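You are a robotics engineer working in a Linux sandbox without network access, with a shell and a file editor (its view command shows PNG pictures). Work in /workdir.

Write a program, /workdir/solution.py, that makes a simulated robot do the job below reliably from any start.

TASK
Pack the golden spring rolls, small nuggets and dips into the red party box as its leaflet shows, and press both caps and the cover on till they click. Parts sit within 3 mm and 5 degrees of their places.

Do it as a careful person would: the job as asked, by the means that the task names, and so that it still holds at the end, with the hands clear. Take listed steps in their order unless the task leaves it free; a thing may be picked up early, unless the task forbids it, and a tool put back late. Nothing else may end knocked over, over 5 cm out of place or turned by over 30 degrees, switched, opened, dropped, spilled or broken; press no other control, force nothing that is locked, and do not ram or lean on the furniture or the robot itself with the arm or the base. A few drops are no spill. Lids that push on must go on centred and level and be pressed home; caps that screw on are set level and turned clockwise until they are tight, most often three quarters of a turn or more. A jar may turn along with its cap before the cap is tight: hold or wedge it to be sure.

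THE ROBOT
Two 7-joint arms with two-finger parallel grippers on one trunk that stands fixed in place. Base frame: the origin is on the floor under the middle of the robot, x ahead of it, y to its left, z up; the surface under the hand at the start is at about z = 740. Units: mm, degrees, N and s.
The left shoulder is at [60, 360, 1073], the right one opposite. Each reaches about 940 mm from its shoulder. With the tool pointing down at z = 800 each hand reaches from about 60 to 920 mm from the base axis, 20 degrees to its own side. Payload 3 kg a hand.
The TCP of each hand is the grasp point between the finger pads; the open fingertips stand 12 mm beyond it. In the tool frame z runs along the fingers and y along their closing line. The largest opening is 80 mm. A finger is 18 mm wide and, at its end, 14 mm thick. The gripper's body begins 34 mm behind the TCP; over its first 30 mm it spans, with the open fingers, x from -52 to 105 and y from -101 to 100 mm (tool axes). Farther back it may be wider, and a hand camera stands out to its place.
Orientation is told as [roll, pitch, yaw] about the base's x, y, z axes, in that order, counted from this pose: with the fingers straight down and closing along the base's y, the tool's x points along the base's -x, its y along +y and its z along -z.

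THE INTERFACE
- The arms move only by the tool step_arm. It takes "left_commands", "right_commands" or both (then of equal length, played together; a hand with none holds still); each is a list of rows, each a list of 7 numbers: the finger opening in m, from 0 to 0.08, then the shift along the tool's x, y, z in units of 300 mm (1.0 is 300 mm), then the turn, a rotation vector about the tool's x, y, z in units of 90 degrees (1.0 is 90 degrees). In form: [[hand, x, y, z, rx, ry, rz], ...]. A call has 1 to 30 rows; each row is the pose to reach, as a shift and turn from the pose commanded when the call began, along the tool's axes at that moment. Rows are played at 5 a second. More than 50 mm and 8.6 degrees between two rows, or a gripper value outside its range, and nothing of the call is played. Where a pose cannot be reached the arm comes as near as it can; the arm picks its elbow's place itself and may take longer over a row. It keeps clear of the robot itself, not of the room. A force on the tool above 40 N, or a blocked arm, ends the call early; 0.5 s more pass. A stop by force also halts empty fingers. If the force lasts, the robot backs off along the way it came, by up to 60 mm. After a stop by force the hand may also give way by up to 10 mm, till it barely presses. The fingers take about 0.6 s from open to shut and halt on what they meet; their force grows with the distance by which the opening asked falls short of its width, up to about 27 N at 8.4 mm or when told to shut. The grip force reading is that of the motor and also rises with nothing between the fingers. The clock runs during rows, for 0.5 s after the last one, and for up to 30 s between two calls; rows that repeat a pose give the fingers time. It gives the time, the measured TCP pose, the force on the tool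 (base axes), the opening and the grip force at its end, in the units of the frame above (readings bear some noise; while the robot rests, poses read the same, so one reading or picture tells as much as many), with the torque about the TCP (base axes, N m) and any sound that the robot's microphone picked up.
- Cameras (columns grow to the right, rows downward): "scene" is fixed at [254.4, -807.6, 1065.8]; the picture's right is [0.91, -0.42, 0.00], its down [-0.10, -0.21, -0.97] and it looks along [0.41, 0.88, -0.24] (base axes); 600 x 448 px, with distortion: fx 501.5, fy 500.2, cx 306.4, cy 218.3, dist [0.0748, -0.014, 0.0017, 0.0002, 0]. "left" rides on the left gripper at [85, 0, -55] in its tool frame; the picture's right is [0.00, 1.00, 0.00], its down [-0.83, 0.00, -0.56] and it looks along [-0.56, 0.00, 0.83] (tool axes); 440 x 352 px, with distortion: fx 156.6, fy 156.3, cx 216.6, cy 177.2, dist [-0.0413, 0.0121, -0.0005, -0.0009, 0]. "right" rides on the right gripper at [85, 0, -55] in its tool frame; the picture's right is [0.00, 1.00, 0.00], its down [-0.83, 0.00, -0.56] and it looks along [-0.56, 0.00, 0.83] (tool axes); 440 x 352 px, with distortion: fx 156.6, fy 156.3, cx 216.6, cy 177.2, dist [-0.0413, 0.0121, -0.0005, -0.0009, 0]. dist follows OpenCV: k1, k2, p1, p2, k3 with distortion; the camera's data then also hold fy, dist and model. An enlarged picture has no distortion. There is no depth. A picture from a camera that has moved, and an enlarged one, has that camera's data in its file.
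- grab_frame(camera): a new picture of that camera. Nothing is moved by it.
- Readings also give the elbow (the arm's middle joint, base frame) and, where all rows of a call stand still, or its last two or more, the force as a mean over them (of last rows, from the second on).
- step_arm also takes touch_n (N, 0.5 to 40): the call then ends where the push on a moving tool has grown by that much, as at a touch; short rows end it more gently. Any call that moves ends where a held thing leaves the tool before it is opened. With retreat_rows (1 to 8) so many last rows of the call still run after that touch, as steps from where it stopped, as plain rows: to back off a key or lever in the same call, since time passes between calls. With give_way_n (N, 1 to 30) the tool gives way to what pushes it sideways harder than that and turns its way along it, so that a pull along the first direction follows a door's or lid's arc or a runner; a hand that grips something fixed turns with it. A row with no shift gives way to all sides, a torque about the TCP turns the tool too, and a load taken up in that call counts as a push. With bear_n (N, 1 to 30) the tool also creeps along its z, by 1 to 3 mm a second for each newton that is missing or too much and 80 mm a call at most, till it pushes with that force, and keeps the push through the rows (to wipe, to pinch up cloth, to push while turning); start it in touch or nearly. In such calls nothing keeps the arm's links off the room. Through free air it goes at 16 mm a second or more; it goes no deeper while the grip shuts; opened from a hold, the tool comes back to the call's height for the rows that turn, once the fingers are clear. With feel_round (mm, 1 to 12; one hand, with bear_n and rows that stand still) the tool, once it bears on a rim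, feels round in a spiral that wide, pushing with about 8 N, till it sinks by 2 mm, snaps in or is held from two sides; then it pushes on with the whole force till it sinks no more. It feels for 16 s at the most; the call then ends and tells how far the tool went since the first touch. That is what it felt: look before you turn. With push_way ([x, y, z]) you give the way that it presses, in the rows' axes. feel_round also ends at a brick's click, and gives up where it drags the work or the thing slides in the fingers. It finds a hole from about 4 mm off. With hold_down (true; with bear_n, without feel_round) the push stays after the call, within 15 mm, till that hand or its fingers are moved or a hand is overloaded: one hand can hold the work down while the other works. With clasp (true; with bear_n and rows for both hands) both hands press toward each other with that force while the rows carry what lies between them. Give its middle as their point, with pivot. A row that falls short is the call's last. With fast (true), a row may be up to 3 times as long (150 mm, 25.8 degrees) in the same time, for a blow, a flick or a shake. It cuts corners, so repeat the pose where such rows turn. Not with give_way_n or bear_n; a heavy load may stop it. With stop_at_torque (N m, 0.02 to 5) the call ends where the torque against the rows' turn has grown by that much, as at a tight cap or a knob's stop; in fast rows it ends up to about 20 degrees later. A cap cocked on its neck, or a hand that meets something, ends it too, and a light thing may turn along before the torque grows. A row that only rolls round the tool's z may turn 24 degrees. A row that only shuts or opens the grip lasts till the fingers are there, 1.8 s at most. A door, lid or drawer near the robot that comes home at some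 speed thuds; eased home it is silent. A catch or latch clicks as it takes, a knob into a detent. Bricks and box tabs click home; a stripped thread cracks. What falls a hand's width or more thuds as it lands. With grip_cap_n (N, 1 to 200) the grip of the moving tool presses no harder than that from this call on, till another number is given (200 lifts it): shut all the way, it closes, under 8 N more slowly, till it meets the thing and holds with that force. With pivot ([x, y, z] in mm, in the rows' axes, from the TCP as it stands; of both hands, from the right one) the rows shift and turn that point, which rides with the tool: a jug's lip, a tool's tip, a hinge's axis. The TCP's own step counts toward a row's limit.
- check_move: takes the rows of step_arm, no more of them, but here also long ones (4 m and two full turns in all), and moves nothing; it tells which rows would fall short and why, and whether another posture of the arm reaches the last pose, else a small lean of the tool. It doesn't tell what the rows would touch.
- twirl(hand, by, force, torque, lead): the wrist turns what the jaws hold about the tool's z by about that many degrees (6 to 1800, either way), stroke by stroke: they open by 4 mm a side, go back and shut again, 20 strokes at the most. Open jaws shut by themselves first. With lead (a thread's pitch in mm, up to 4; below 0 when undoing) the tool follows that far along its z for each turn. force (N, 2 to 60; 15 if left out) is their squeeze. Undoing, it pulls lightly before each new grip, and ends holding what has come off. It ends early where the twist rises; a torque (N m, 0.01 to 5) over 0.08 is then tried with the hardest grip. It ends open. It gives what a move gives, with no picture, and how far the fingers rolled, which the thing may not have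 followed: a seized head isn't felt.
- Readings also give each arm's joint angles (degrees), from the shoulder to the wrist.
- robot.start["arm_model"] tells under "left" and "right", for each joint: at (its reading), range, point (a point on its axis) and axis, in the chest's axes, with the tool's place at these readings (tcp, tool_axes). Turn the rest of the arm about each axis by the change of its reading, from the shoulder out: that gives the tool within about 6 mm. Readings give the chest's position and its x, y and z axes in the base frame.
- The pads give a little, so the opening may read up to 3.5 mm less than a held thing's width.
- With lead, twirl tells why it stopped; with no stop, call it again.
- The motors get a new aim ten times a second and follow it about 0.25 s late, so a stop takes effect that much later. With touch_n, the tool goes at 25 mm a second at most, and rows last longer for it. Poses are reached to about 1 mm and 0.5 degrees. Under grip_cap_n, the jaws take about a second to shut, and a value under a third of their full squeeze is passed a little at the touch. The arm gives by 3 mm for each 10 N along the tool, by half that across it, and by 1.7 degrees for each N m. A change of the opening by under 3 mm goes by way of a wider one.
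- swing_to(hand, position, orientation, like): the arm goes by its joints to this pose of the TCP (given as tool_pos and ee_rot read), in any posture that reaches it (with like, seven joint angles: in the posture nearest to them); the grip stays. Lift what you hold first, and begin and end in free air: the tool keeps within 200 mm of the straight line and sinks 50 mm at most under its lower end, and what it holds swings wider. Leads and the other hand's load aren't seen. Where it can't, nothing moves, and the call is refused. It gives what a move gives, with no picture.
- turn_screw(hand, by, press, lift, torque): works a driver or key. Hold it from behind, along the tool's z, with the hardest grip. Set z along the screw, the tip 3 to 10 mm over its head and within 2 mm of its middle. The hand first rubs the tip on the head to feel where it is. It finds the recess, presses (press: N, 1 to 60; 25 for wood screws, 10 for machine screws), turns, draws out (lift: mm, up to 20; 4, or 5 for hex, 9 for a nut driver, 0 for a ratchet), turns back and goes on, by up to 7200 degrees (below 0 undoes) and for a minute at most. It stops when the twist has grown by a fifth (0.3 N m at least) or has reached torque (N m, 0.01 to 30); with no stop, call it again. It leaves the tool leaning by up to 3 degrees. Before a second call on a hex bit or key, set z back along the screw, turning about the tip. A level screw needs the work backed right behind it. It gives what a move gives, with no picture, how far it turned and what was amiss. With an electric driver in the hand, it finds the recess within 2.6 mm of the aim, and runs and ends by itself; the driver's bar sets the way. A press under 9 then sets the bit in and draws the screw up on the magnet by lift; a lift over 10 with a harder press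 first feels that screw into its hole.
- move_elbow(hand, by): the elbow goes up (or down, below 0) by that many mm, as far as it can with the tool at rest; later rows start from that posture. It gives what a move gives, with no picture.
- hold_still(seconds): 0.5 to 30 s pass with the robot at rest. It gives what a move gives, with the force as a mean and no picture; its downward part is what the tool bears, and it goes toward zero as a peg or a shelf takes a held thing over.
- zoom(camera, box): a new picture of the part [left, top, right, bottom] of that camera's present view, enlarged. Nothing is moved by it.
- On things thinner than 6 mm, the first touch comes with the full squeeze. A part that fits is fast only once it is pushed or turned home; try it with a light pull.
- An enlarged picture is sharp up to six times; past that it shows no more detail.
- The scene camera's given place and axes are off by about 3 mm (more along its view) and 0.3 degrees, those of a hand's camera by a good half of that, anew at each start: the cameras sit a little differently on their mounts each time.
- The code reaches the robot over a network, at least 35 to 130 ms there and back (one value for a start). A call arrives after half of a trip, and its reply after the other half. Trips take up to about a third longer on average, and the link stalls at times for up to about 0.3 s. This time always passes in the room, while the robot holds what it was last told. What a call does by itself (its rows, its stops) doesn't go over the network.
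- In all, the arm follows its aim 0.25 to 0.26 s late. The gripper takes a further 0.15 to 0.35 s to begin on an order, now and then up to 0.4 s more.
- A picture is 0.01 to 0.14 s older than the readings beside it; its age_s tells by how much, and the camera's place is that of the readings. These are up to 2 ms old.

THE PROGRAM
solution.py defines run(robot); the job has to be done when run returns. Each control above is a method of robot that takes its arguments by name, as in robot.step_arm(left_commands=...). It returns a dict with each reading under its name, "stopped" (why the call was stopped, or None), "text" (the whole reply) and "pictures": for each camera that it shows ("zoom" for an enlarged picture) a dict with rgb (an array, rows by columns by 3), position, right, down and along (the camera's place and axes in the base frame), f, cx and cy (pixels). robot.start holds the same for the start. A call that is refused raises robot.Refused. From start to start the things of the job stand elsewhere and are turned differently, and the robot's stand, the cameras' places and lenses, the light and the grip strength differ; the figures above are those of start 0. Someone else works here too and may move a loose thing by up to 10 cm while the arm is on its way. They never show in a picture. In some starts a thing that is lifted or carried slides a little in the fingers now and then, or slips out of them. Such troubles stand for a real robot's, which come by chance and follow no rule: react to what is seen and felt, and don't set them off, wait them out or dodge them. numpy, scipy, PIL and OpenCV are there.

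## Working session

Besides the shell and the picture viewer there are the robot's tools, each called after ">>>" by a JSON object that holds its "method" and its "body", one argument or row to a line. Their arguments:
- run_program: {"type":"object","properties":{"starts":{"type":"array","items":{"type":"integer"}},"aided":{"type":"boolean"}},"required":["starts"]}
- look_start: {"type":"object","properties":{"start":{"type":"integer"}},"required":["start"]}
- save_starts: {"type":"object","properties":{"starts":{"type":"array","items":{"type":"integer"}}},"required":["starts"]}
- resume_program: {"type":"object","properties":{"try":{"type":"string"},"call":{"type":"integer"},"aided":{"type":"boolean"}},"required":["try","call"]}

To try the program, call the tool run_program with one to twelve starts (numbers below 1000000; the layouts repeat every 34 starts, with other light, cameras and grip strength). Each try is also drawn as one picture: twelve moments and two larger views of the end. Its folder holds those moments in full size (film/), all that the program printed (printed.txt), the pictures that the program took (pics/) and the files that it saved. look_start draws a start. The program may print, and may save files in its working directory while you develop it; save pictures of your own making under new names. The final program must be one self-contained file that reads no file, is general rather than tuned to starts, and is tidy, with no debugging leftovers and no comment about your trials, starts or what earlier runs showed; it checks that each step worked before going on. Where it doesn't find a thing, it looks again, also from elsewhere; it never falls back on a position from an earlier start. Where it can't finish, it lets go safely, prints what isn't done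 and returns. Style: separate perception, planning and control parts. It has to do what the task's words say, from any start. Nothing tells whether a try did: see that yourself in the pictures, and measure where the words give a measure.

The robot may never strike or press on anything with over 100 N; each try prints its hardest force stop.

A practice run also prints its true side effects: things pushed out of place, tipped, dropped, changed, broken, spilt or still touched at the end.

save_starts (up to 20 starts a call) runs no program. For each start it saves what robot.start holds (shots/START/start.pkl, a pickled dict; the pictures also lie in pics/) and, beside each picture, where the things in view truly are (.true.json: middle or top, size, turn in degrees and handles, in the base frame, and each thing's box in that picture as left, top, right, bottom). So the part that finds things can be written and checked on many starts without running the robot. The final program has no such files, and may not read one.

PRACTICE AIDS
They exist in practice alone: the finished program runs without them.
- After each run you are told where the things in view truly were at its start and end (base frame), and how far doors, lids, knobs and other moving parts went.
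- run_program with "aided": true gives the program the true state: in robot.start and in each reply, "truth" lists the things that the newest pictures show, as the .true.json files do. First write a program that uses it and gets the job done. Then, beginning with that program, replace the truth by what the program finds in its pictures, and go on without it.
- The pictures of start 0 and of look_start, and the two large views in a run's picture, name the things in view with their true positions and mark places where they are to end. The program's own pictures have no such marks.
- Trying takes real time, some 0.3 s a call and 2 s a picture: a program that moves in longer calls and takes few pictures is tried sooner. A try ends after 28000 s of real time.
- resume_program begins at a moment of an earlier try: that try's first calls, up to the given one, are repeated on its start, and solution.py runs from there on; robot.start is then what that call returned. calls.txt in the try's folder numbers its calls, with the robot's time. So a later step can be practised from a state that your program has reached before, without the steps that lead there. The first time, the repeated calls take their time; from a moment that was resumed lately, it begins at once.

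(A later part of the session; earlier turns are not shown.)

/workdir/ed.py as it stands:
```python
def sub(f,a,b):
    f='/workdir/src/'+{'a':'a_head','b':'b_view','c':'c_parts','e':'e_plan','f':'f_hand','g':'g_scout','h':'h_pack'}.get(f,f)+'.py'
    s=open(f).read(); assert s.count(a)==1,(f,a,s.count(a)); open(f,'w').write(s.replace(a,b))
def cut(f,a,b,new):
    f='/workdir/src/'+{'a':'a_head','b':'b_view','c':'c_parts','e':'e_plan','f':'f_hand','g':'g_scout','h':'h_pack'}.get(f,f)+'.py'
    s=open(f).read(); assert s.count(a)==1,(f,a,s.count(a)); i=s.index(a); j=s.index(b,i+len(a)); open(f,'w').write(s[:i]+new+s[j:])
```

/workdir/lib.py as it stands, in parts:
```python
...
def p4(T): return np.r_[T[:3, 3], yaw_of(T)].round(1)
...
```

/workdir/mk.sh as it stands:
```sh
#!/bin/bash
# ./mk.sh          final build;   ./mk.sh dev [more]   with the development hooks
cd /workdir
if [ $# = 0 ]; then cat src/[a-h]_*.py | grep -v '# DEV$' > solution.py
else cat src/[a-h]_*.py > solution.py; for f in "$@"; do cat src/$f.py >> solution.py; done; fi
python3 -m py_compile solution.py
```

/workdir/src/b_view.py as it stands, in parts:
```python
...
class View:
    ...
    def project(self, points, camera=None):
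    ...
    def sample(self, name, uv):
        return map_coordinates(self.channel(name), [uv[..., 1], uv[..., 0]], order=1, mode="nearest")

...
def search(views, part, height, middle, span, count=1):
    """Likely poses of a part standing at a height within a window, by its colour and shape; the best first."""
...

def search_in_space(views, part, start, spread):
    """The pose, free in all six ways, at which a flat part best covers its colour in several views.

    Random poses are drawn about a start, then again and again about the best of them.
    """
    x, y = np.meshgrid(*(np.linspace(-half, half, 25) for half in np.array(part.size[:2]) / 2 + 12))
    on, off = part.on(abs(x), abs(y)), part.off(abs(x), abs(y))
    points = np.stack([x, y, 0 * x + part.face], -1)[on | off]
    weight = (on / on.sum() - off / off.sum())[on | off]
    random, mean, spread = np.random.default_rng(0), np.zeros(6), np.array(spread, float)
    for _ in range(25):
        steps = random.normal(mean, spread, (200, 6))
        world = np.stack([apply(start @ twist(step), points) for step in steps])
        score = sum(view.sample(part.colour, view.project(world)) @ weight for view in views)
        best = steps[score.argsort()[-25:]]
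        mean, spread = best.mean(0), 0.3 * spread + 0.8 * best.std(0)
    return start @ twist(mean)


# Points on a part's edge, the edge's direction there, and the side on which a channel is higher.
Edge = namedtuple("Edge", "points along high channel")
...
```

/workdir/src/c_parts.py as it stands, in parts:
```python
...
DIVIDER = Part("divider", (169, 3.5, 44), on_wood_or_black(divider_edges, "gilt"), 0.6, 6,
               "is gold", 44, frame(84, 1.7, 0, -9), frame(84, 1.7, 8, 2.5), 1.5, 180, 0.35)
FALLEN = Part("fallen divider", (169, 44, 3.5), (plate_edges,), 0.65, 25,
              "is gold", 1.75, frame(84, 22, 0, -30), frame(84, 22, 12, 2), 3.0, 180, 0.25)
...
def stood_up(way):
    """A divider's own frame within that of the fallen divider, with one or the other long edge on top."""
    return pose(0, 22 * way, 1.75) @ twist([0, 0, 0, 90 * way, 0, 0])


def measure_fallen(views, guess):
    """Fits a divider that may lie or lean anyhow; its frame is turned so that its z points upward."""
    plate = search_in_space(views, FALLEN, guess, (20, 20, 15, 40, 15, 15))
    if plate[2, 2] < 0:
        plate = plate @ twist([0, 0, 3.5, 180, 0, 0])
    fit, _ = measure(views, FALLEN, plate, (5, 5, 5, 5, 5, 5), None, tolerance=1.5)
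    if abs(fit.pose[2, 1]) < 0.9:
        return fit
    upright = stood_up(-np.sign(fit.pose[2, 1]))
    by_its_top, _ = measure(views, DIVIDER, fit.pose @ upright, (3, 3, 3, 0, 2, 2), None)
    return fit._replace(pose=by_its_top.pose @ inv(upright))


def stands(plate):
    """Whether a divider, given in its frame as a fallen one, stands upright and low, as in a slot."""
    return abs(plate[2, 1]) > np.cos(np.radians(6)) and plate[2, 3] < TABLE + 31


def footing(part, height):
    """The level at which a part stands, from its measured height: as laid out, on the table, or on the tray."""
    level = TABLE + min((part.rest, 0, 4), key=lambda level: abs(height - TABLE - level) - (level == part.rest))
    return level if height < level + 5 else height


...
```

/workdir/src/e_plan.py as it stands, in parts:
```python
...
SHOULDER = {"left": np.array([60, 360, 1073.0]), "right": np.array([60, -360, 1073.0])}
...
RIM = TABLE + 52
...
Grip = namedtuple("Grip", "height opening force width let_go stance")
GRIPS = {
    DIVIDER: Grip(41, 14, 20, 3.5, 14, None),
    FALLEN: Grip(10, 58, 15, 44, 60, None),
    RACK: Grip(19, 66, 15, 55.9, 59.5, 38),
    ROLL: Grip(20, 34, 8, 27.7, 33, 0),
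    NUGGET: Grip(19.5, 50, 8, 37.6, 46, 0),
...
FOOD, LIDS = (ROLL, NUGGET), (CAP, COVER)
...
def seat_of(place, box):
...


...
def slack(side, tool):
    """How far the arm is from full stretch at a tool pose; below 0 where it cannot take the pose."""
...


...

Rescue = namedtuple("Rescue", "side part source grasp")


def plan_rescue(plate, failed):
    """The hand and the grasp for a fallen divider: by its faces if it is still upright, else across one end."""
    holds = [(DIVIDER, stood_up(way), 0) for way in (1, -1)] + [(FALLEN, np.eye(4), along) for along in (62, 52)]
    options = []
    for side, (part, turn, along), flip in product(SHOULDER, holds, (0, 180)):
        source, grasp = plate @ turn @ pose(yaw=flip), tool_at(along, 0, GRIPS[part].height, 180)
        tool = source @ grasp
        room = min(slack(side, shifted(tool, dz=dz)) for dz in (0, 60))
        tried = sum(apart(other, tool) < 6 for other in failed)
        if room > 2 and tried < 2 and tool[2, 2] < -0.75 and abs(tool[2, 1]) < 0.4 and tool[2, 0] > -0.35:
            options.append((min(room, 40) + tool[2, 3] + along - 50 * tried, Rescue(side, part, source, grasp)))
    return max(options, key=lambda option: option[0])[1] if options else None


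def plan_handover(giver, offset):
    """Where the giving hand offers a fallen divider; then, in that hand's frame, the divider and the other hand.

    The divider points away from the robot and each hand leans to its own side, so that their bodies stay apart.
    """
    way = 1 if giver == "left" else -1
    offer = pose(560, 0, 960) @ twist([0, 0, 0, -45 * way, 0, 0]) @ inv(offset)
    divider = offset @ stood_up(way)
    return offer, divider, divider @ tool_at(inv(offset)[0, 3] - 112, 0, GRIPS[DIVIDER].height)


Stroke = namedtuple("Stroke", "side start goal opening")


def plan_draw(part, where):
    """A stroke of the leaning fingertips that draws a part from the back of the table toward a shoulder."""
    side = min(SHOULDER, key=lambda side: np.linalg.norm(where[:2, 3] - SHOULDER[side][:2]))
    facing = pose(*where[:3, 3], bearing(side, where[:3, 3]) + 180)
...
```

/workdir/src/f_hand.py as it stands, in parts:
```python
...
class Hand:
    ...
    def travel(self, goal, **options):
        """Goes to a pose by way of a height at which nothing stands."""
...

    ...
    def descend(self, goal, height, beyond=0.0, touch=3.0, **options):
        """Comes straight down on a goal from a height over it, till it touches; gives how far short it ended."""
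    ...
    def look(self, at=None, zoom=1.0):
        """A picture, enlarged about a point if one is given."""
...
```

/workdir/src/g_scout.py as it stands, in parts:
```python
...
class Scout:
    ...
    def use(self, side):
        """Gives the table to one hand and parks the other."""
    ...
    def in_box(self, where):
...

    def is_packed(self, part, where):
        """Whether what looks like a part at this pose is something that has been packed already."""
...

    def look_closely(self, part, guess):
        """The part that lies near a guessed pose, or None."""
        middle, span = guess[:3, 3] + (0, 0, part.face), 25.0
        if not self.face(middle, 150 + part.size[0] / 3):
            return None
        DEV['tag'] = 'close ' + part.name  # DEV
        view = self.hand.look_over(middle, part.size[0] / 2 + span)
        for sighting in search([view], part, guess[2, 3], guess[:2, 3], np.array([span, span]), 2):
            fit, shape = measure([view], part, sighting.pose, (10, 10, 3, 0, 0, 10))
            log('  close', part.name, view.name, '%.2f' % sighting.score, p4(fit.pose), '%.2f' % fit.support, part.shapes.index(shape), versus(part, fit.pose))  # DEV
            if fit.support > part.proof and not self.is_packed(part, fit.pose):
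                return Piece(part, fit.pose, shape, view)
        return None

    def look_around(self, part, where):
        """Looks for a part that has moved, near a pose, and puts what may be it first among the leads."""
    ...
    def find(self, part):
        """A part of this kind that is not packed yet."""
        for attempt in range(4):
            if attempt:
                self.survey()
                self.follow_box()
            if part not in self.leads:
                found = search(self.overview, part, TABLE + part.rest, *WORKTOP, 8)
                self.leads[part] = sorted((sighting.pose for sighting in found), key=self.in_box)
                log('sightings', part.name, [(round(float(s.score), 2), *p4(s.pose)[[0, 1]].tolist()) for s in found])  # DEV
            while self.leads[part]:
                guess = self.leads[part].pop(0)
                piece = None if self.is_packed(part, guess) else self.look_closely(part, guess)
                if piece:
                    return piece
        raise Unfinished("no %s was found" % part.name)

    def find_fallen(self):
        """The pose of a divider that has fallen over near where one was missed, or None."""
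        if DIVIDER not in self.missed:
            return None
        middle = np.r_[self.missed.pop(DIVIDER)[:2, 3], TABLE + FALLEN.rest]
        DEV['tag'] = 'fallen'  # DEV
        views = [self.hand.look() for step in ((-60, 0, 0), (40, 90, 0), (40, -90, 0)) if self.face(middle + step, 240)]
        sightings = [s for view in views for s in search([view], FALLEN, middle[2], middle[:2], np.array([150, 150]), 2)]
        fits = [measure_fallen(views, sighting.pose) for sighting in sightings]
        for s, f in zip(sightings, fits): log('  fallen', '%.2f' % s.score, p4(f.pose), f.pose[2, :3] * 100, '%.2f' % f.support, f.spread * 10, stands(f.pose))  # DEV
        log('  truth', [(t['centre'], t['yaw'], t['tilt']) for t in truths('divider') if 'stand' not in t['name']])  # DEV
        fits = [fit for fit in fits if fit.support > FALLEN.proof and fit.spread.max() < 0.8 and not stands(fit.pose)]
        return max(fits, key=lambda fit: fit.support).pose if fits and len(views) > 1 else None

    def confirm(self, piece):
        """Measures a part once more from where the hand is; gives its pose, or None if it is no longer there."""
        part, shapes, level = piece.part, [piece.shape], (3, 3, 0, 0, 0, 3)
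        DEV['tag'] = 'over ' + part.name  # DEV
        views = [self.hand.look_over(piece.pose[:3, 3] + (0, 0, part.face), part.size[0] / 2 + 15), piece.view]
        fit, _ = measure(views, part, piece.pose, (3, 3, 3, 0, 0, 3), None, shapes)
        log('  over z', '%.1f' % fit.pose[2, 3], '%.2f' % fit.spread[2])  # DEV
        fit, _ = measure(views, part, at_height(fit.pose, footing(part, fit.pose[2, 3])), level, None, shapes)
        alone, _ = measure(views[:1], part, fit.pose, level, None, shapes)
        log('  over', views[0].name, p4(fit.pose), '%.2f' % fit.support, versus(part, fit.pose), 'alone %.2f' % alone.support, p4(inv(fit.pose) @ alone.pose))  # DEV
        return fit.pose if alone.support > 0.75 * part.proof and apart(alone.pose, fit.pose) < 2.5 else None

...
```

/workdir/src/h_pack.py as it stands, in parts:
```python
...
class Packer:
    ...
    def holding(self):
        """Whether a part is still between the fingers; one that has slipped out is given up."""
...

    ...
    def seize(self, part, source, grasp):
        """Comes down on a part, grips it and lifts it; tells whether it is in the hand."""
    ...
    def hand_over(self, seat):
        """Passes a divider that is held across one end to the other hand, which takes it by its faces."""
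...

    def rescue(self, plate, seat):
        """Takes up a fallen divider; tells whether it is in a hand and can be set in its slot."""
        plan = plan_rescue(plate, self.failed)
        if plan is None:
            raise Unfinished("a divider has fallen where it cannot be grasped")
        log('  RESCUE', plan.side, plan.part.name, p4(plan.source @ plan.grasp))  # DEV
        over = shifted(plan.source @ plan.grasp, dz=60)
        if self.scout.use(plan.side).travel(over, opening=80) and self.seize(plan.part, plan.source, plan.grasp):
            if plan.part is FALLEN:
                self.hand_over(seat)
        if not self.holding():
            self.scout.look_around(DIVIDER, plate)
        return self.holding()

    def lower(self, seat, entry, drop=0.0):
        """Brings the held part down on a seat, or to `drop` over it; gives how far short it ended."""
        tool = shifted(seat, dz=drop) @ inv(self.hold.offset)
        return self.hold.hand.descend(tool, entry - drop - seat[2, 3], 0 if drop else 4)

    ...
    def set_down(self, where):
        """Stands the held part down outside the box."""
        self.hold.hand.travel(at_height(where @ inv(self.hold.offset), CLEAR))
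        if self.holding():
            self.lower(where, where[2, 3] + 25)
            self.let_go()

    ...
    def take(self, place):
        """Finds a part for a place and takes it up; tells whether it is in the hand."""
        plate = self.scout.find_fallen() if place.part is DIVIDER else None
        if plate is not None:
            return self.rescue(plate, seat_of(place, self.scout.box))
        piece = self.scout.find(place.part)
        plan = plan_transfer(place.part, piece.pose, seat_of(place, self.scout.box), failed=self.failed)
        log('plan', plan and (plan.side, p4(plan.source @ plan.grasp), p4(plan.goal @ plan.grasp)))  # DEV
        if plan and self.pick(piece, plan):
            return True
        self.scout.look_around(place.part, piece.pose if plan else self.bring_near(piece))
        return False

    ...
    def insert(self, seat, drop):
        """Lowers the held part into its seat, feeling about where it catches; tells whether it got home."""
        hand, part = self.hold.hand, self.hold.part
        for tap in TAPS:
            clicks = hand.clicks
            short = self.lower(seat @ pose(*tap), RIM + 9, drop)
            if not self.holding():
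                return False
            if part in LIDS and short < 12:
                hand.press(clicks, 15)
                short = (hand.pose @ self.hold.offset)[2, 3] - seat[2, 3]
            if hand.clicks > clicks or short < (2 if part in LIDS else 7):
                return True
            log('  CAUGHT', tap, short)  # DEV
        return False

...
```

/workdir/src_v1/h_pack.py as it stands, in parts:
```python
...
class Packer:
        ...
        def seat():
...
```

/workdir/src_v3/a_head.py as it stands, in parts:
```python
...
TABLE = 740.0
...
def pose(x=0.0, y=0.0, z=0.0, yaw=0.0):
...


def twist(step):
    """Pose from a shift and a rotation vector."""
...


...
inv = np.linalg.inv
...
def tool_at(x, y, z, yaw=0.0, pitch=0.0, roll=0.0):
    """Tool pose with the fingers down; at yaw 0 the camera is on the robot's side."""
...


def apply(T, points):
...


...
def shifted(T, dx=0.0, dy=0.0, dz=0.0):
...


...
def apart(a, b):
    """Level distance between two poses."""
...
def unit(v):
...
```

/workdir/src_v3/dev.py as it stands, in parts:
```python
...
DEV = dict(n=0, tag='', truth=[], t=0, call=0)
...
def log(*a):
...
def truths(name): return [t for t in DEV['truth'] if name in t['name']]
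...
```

```bash
cd /workdir && cat t26.py; cat src/dev.py src/x_drop.py; cat ed.py chk.sh dl.sh; ls
```

```text
from lib import *
from multiprocessing import Pool
def sis(views, part, start, spread):
    x, y = np.meshgrid(*(np.linspace(-side / 2, side / 2, 14) for side in part.size[:2]))
    points = np.stack([x, y, 0 * x + part.face], -1).reshape(-1, 3)
    random = np.random.default_rng(0)
    for width in np.geomspace(1, 0.04, 30):
        steps = random.normal(0, width * np.array(spread), (150, 6))
        poses = np.stack([start @ twist(step) for step in steps])
        world = np.stack([apply(T, points) for T in poses])
        score = sum((view.sample(part.colour, view.project(world)).mean(1) - 50) * abs((unit(view.eye - poses[:, :3, 3]) * poses[:, :3, 2]).sum(1)) for view in views)
        start = start @ twist(steps[score.argsort()[-8:]].mean(0))
    return start
def job(a):
    run,i=a
    vs=views(os.path.basename(run),'fallen')[i:i+3]; mid=np.mean([v.eye[:2] for v in vs],0)
    T=[t for t in vs[-1].d['truth'] if 'divider' in t['name'] and 'stand' not in t['name']]
    out='%s t%s '%(run[-11:],[t['tilt'] for t in T])
    for s in [s.pose for v in vs for s in search([v],FALLEN,765,mid,np.array([170,170]),2)]:
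        p=sis(vs,FALLEN,s,(12,12,12,30,12,12))
        f,_=measure(vs,FALLEN,p,(5,)*6,None,tolerance=1.5)
        t=min(T,key=lambda t:np.linalg.norm(f.pose[:3,3]-t['centre']))
        if f.support>0.55: out+=' t%d:%.0f/%.2f%s'%(t['tilt'],np.linalg.norm(f.pose[:3,3]-t['centre']),f.support,'!'*int(f.spread.max()>0.8))
    return out
J=[(run,i) for run in sorted(glob.glob('runs/029*')+glob.glob('runs/030*')) for i in range(0,min(len(views(os.path.basename(run),'fallen')),12),3)]
with Pool(2) as P:
    for o in P.map(job,J):
        if o: print(o)


# ---- development harness
import pickle as _pk, time as _time
np.set_printoptions(precision=1, suppress=True, linewidth=200)
DEV = dict(n=0, tag='', truth=[], t=0, call=0)
_logf = open('log.txt', 'w')
_jf = open('joints.txt', 'w')
def log(*a):
    print('[%d %.0f]' % (DEV['call'], DEV['t']), *a, file=_logf); _logf.flush()
class Spy:
    def __init__(s, r): s._r = r; s.start = r.start; s.Refused = r.Refused; DEV['truth'] = r.start.get('truth', [])
    def __getattr__(s, n):
        f = getattr(s._r, n)
        def g(**k):
            r = f(**k); DEV['call'] += 1
            DEV['t'] = r.get('t', DEV['t'])
            if r.get('pictures'): DEV['truth'] = r.get('truth', []); DEV['pic'] = list(r['pictures'].values())[0]
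            for sd in ('left', 'right'):
                if sd + '_commands' in k or k.get('hand') == sd:
                    print(DEV['call'], sd, *r[sd + '_joint angles'], *r[sd + '_elbow'], *r[sd + '_tool_pos'], *r[sd + '_ee_rot'], n, file=_jf); _jf.flush()
            if n != 'check_move':
                odd = [l for l in r['text'].split('\n') if not l.startswith(('left_', 'right_', 'chest', 't: ', 'left joints', 'right joints', 'stops so far', 'hardest press', 'taken', 'truth')) and ' times; it has' not in l]
                odd = [o.replace('the force on the tool changed by as much as was asked; the commanded pose', 'TOUCH')[:40 if 'as much as was asked' in o else 220] for o in odd]
                if odd: log('   !', odd)
            return r
        return g
_look = Hand.look
def _look2(self, *a, **k):
    v = _look(self, *a, **k); DEV['n'] += 1; v.name = 'v%03d' % DEV['n']
    pic = {k: x for k, x in DEV['pic'].items() if k != 'rgb'}
    _pk.dump(dict(pic=pic, tool=v.tool, mount=self.mount, gap=v.gap, side=self.side, tag=DEV['tag'], truth=DEV['truth'], call=DEV['call'], balance=self.balance, extra=DEV.pop('extra', None)), open(v.name + '.pkl', 'wb'))
    cv2.imwrite(v.name + '.png', DEV['pic']['rgb'][:, :, ::-1])
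    return v
Hand.look = _look2
def tpose(t): return pose(*t['centre'], t['yaw'])
def truths(name): return [t for t in DEV['truth'] if name in t['name']]
def p4(T): return np.r_[T[:3, 3], yaw_of(T)].round(1)
_NAME = {'roll': 'spring', 'mustard dip': 'mustard', 'chili dip': 'chili', 'box': 'party box'}
def versus(part, T, full=False):
    c = [t for t in truths(_NAME.get(part.name, part.name)) if 'stand' not in t['name']]
    if not c: return 'T?'
    t = min(c, key=lambda t: np.linalg.norm(np.array(t['centre']) - T[:3, 3]))
    e = p4(inv(T) @ shifted(tpose(t), dz=-t['size'][2] / 2) @ pose(yaw=90 * (part in (DIVIDER, RACK)))); e[3] = wrap(e[3], 180) * (part.period > 0)
    return 'T%s t%d' % (e, t['tilt'])
def dev_skip(place): return False

DROP = dict(armed=False, left=0)
_approach = Packer.approach
def _approach2(self, place):
    if DROP['left'] > 0:
        DROP['left'] -= 1
        h = self.hold.hand; goal = at_height(seat_of(place, self.scout.box) @ inv(self.hold.offset), CLEAR)
        path = [h.aim] + route(h.side, h.aim, goal) + [goal] * 3
        k = int(DROP['rng'].integers(0, len(path) - 3)); rows = []
        for i, p in enumerate(path[:k + 3]):
            h.opening = 0 if i < k else GRIPS[place.part].let_go; rows.append(h.row(p))
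        h.read(h.robot.step_arm(**{h.side + '_commands': rows})); h.aim = h.pose
        h.fingers(0); log('  TEST DROP row', k, 'of', len(path))
    return _approach(self, place)
Packer.approach = _approach2
def run(robot):
    robot = Spy(robot)
    DROP['rng'] = np.random.default_rng(int(abs(robot.start['left_tool_pos'][0]) * 10) + 7)
    p = Packer(robot); s = p.scout
    s.find_box()
    for side in ("right", "left"): s.calibrate(side)
    try:
        for place in LEAFLET[:2]:
            DROP['left'] = 1
            p.pack(place)
            print('packed', place.x)
    except Unfinished as e: print(e)
    p.stand_back()
def sub(f,a,b):
    f='/workdir/src/'+{'a':'a_head','b':'b_view','c':'c_parts','e':'e_plan','f':'f_hand','g':'g_scout','h':'h_pack'}.get(f,f)+'.py'
    s=open(f).read(); assert s.count(a)==1,(f,a,s.count(a)); open(f,'w').write(s.replace(a,b))
def cut(f,a,b,new):
    f='/workdir/src/'+{'a':'a_head','b':'b_view','c':'c_parts','e':'e_plan','f':'f_hand','g':'g_scout','h':'h_pack'}.get(f,f)+'.py'
    s=open(f).read(); assert s.count(a)==1,(f,a,s.count(a)); i=s.index(a); j=s.index(b,i+len(a)); open(f,'w').write(s[:i]+new+s[j:])
#!/bin/bash
for r in /workdir/runs/$1*; do echo "## $r"; head -5 $r/printed.txt; grep -E "CAUGHT|LOST|FAILED|SURVEY|PRESS|reach|left the|thud|blocked|40 N" $r/log.txt | grep -v '^\[2 0\]' | cut -c1-150 | head -12
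echo "snaps $(grep -c 'heard: snap' $r/log.txt) follows $(grep -c 'follow box' $r/log.txt) nudges $(grep -c NUDGE $r/log.txt) askew $(grep -c ASKEW $r/log.txt) draws $(grep -c '  draw' $r/log.txt) fetches $(grep -c '  fetch' $r/log.txt) arounds $(grep -c '  around' $r/log.txt)"
sed -n '/== review/,$p' $r/log.txt | python3 -c "
import sys,re,numpy as np
L=[l for l in sys.stdin if 'CHECK' in l or 'NUDGE' in l]; L=[l for l,n in zip(L,L[1:]+['']) if 'CHECK' in l and 'NUDGE' not in n]
v=lambda s: [float(x) for x in re.findall(r'-?\d+\.?\d*',s)]
M=[re.search(r'v\d+ (\[.*?\]) (\S+) \d (?:T(\[.*?\]) t(\d+))?',l) for l in L]
if M:
  print('seen: max %.1f mm, min support %.2f'%(max(np.hypot(*v(m[1])[:2]) for m in M),min(float(m[2]) for m in M)),end=' ')
  T=[(np.hypot(*v(m[3])[:2]),abs(v(m[3])[3]),int(m[4])) for m in M if m[3] and np.hypot(*v(m[3])[:2])<15]
  print('true: max',np.max(T,0).round(1) if T else '')
"
done
#!/bin/bash
sed -n '/TEST DROP/,$p' runs/$1/log.txt | grep -E "TEST|fallen|truth|RESCUE|handed|gap|CAUGHT|FAILED|CHECK|held|40 N|reach|descend|SURVEY|==|follow|  box" | awk '/  fallen /{ if ($0 !~ /\] (0\.[6-9][0-9]|1\.00) \[/) next; c++; if(c>1) next} !/  fallen /{c=0} {print}' | sed 's/  */ /g' | cut -c1-${3:-150} | head -${2:-40}
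__pycache__
ba.py
base.py
chk.sh
dl.sh
ed.py
ik.py
leaf.py
lib.py
mk.sh
mont.py
mounts.pkl
pics
runs
shots
solution.py
src
src_v1
src_v2
src_v3
start0
stat.py
swiv.py
t10.py
t11.py
t12.py
t13.py
t14.py
t15.py
t16.py
t17.py
t18.py
t19.py
t2.py
t20.py
t21.py
t22.py
t23.py
t24.py
t25.py
t26.py
t3.py
t4.py
t5.py
t6.py
t7.py
t8.py
t9.py
t_cal.py
tools.py
viz
```

```bash
cd /workdir && cp -r src src_v4pre && python3 - <<'EOF'
from ed import *
cut('b','def search_in_space','# Points on a part','''def search_in_space(views, part, start, spread):
    """The pose, free in all six ways, at which a flat part covers most of its colour in several views.

    Random poses are drawn about a start, then again and again, ever more narrowly, about the best of them.
    """
    x, y = np.meshgrid(*(np.linspace(-side / 2, side / 2, 14) for side in part.size[:2]))
    face = np.stack([x, y, 0 * x + part.face], -1).reshape(-1, 3)
    random = np.random.default_rng(0)
    for width in np.geomspace(1, 0.04, 30):
        steps = random.normal(0, width * np.array(spread), (150, 6))
        poses = np.stack([start @ twist(step) for step in steps])
        world, score = np.stack([apply(T, face) for T in poses]), 0
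        for view in views:
            shown = abs((unit(view.eye - poses[:, :3, 3]) * poses[:, :3, 2]).sum(1))
            score += shown * (view.sample(part.colour, view.project(world)).mean(1) - 50)
        start = start @ twist(steps[score.argsort()[-8:]].mean(0))
    return start


''')
sub('c','(20, 20, 15, 40, 15, 15)','(12, 12, 12, 30, 12, 12)')
sub('c','(plate_edges,), 0.65, 25','(plate_edges,), 0.75, 25')
sub('c','''    level = TABLE + min((part.rest, 0, 4)''','''    if part is DIVIDER:  # it stays upright only in its stand
        return TABLE + part.rest
    level = TABLE + min((part.rest, 0, 4)''')
sub('e','FALLEN: Grip(10, 58, 15, 44, 60, None)','FALLEN: Grip(10, 58, 15, 42.5, 60, None)')
cut('e','Rescue = namedtuple','Stroke = namedtuple','''Rescue = namedtuple("Rescue", "side part source grasp")


def plan_rescue(plate, failed):
    """The hand and the grasp for a fallen divider: by its faces if it is still upright, else across one end.

    The fingers must point fairly straight down, with neither the hand's sides nor its camera dipping far.
    """
    holds = [(DIVIDER, stood_up(way), 0) for way in (1, -1)] + [(FALLEN, np.eye(4), along) for along in (62, 52)]
    options = []
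    for side, (part, turn, along), flip in product(SHOULDER, holds, (0, 180)):
        source, grasp = plate @ turn @ pose(yaw=flip), tool_at(along, 0, GRIPS[part].height, 180)
        tool = source @ grasp
        camera_rise, side_rise, finger_rise, height = tool[2]
        room = min(slack(side, shifted(tool, dz=dz)) for dz in (0, 60))
        tried = sum(apart(other, tool) < 6 for other in failed)
        if room > 2 and tried < 2 and finger_rise < -0.75 and abs(side_rise) < 0.4 and camera_rise > -0.35:
            options.append((min(room, 40) + height + along - 50 * tried, Rescue(side, part, source, grasp)))
    return max(options, key=lambda option: option[0])[1] if options else None


def plan_handover(giver, offset):
    """Where the giving hand offers a fallen divider; then, in that hand's frame, the divider and the other hand.

    The divider points away from the robot and each hand leans to its own side, so that their bodies stay apart.
    The end far from the new grasp would catch most easily, so it is reckoned to stand out a little farther.
    """
    way = 1 if giver == "left" else -1
    offer = pose(560, 0, 960) @ twist([0, 0, 0, -45 * way, 0, 0]) @ inv(offset)
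    divider = offset @ stood_up(way)
    return offer, divider @ pose(x=0.8), divider @ tool_at(inv(offset)[0, 3] - 112, 0, GRIPS[DIVIDER].height)


''')
sub('g','''            if fit.support > part.proof and not self.is_packed(part, fit.pose):
                return''','''            if fit.support > part.proof and self.is_free(part, fit.pose):
                return''')
sub('g','''piece = None if self.is_packed(part, guess) else self.look_closely(part, guess)''','''piece = self.look_closely(part, guess) if self.is_free(part, guess) else None''')
sub('g','''    def look_closely(self''','''    def is_free(self, part, where):
        """Whether a part at this pose can be taken in the plain way; a divider in the box counts as fallen."""
        return not self.is_packed(part, where) and not (part is DIVIDER and self.in_box(where))

    def has_fallen(self, plate):
        """Whether a divider, given in its frame as a fallen one, is neither in its stand nor packed."""
        return not stands(plate) or (self.in_box(plate) and not self.is_packed(DIVIDER, plate))

    def look_closely(self''')
cut('g','''        views = [self.hand.look() for step in''','''    def confirm''','''        steps = ((-60, 0, 0), (40, 90, 0), (40, -90, 0))
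        views = [self.hand.look() for step in steps if self.face(middle + step, 240)]
        fits = [measure_fallen(views, sighting.pose) for view in views
                for sighting in search([view], FALLEN, middle[2], middle[:2], np.array([150, 150]), 2)]
        for f in fits: log('  fallen', p4(f.pose), f.pose[2, :3] * 100, '%.2f' % f.support, f.spread * 10, stands(f.pose))  # DEV
        log('  truth', [(t['centre'], t['yaw'], t['tilt']) for t in truths('divider') if 'stand' not in t['name']])  # DEV
        fits = [f for f in fits if f.support > FALLEN.proof and f.spread.max() < 0.8 and self.has_fallen(f.pose)]
        return max(fits, key=lambda fit: fit.support).pose if fits and len(views) > 1 else None

''')
cut('h','    def rescue(self','    def lower(self','''    def rescue(self, plan, seat):
        """Takes up a fallen divider; tells whether it is in a hand and can be set in its slot."""
        log('  RESCUE', plan.side, plan.part.name, p4(plan.source @ plan.grasp))  # DEV
        over = shifted(plan.source @ plan.grasp, dz=60)
        if self.scout.use(plan.side).travel(over, opening=80) and self.seize(plan.part, plan.source, plan.grasp):
            if plan.part is FALLEN:
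                self.hand_over(seat)
        if not self.holding():
            self.scout.look_around(DIVIDER, plan.source)
        return self.holding()

''')
sub('h','''        if plate is not None:
            return self.rescue(plate, seat_of(place, self.scout.box))
''','''        plan = None if plate is None else plan_rescue(plate, self.failed)
        if plan:
            return self.rescue(plan, seat_of(place, self.scout.box))
''')
sub('h','''        """Lowers the held part into its seat, feeling about where it catches; tells whether it got home."""
        hand, part = self.hold.hand, self.hold.part
''','''        """Lowers the held part into its seat, feeling about where it catches; tells whether it is to be let go.

        A divider that has entered with one end only has turned in the fingers, and needs a new grasp.
        """
        hand, part = self.hold.hand, self.hold.part
''')
sub('h','''short < (2 if part in LIDS else 7):''','''short < (2 if part in LIDS else 30 if part is DIVIDER else 7):''')
EOF
./mk.sh dev x_drop; cat lib.py | head -30; ./dl.sh 030_start35 30 125
```

```text
import pickle, glob, sys, os, json
for f in sorted(glob.glob('/workdir/src/[a-e]_*.py')): exec(compile(open(f).read(), f, 'exec'))
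np.set_printoptions(precision=2, suppress=True, linewidth=200)
def lv(name, mount=None):
    d = pickle.load(open(name + '.pkl', 'rb')); pic = dict(d['pic']); pic['rgb'] = cv2.imread(name + '.png')[:, :, ::-1]
    v = View(pic, d['tool'], d['mount'] if mount is None else mount, d['gap'], d['balance'] if 'balance' in d else bal(os.path.dirname(name), d['side'])); v.d = d; v.name = name; v.raw = pic['rgb'].copy(); return v
_B = {}
def bal(run, side):
    if (run, side) not in _B:
        for f in sorted(glob.glob(run + '/v*.pkl')):
            if pickle.load(open(f, 'rb'))['side'] == side: _B[run, side] = white_balance(cv2.imread(f[:-4] + '.png')[:, :, ::-1]); break
    return _B[run, side]
def wr(f, im): cv2.imwrite(f, np.ascontiguousarray(np.clip(im, 0, 255).astype(np.uint8)[:, :, ::-1]))
def ortho(v, T, ur, vr, s):
    us = np.arange(ur[0], ur[1], 1 / s); vs = np.arange(vr[1], vr[0], -1 / s)
    U, V = np.meshgrid(us, vs); P = apply(T, np.stack([U, V, 0 * U], -1))
    uv = v.project(P).astype(np.float32)
    return cv2.remap(v.raw, uv[..., 0], uv[..., 1], cv2.INTER_CUBIC)
def gridded(im, ur, vr, s, step=10):
    import tools; return tools.grid(np.clip(im, 0, 255).astype(np.uint8), ur, vr, s, step)
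def tpose(t): return pose(*t['centre'], t['yaw'])
def p4(T): return np.r_[T[:3, 3], yaw_of(T)].round(1)
def tile(ims, cols):
    h = max(i.shape[0] for i in ims); w = max(i.shape[1] for i in ims); rows = (len(ims) + cols - 1) // cols
    M = np.zeros((rows * h, cols * w, 3), np.uint8)
    for k, i in enumerate(ims): M[(k // cols) * h:(k // cols) * h + i.shape[0], (k % cols) * w:(k % cols) * w + i.shape[1]] = np.clip(i, 0, 255)
    return M
def views(run, tag=None, side=None, mounts=None):
    out = []
    for f in sorted(glob.glob('/workdir/runs/%s/v*.pkl' % run)):
[67 119] TEST DROP row 5 of 11
[67 119] PUT FAILED False [608.9 47.8 860.8 1.3]
[69 122] box v022 [-0.2 -0. 0. -0.1] 0.93 0.93 [0.7 0.5 0.3] T[ 0.3 0.1 0. -0.3] t0
[70 122] CHECK v023 [ 6. 16.1 0. 4.3] 0.46 1 T[16. 32.4 6. 89.7] t87
[78 134] fallen 0.77 [625.8 82.4 771.3 11.6] [30. -2.4 95.4] 0.95 [1. 0.4 1. 3.2 1.3 0.5] False
[78 134] truth [([618.0, 343.0, 768.0], -90.0, 0), ([625.0, 82.0, 772.0], 1.0, 87)]
[78 134] RESCUE left fallen divider [ 680.7 94.4 799.4 -168.4]
[86 162] descend [-0.6 1.1 -2.3 -0.2 0.1 -0.3] [0.8 0.5 0.6]
[87 165] gap 43.2 [ 0.4 0.1 -0.8]
[95 182] gap 3.4 [ 0.6 -0.1 0.3]
[95 182] handed right [-0.5 -0. 0.3 0.2 -0.2 0.2] [ 0.6 -0.1 0.3] [-0.1 0.1 -1. ]
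[102 202] box v028 [ 0.4 -0.5 0. 0.2] 0.96 0.96 [0.9 0.7 0.5] T[-0.2 0.6 0. -0.5] t0
[102 202] held T[-0.3 0. -0.2 -0.1] t1
[107 211] descend [-0.5 -0.2 -0.7 -0.2 0.2 -0.1] [-0.1 0. -0.3]
[114 225] box v029 [-0.2 -0. 0. -0. ] 0.98 0.98 [0.8 0.5 0.4] T[ 0. 0.6 0. -0.4] t0
[115 225] CHECK v030 [0.7 0.2 0. 0.2] 1.00 1 T[ 0.5 -0. 0. 0.6] t0
[115 225] == divider (-32, 0, 4, 90, 0.0)
[130 250] descend [-0.4 0. 0.1 -0.1 0.1 0. ] [-0.1 1. -0.2]
[131 252] gap 3.4 [ 0.7 -0.6 0.2]
[135 258] TEST DROP row 2 of 9
[135 258] PUT FAILED False [608.4 199.6 860.7 1.4]
[143 268] fallen 0.80 [611.2 249.6 769.4 8.2] [28.9 5.1 95.6] 0.88 [0.9 0.4 1. 3.1 1.1 0.6] False
[143 268] truth [([611.0, 249.0, 771.0], 3.0, 89), ([610.0, 49.0, 766.0], -88.0, 0)]
[143 268] RESCUE left fallen divider [ 667.3 256.3 796.9 -171.8]
[151 295] descend [ 1.3 1.1 -8.1 0. 0.3 -0.1] [-0.7 -0.1 0.1]
[151 295] PICK FAILED [ 1.3 1.1 -8.1 0. 0.3 -0.1] [-0.7 -0.1 0.1]
[162 312] fallen 0.78 [611.5 249.5 769.9 7.6] [29.2 0.1 95.6] 0.91 [0.9 0.4 1. 3.4 1. 0.5] False
[162 312] truth [([611.0, 249.0, 771.0], 3.0, 89), ([610.0, 49.0, 766.0], -88.0, 0)]
[162 312] RESCUE left fallen divider [ 657.9 255.7 794.7 -172.4]
[169 332] descend [ 0.1 -0.4 0.6 0.1 0. -0.2] [-0.1 0.6 -0.4]
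```

```bash
cd /workdir && python3 - <<'EOF'
from ed import *
sub('h','def lower(self, seat, entry, drop=0.0):','def lower(self, seat, drop=0.0):')
sub('h','descend(tool, entry - drop - seat[2, 3], 0 if drop else 4)','descend(tool, RIM + 9 - drop - seat[2, 3], 0 if drop else 4)')
sub('h','self.lower(where, where[2, 3] + 25)','self.lower(where)')
sub('h','self.lower(seat @ pose(*tap), RIM + 9, drop)','self.lower(seat @ pose(*tap), drop)')
sub('h','"""Stands the held part down outside the box."""','"""Stands the held part down at a pose."""')
EOF
./mk.sh dev x_drop; ls runs | tail -18
```

```text
028_start111
028_start112
028_start114
028_start117
028_start120
029_start34
029_start37
029_start43
029_start46
029_start49
029_start50
030_start35
030_start38
030_start41
030_start44
030_start49
030_start50
030_start52
```

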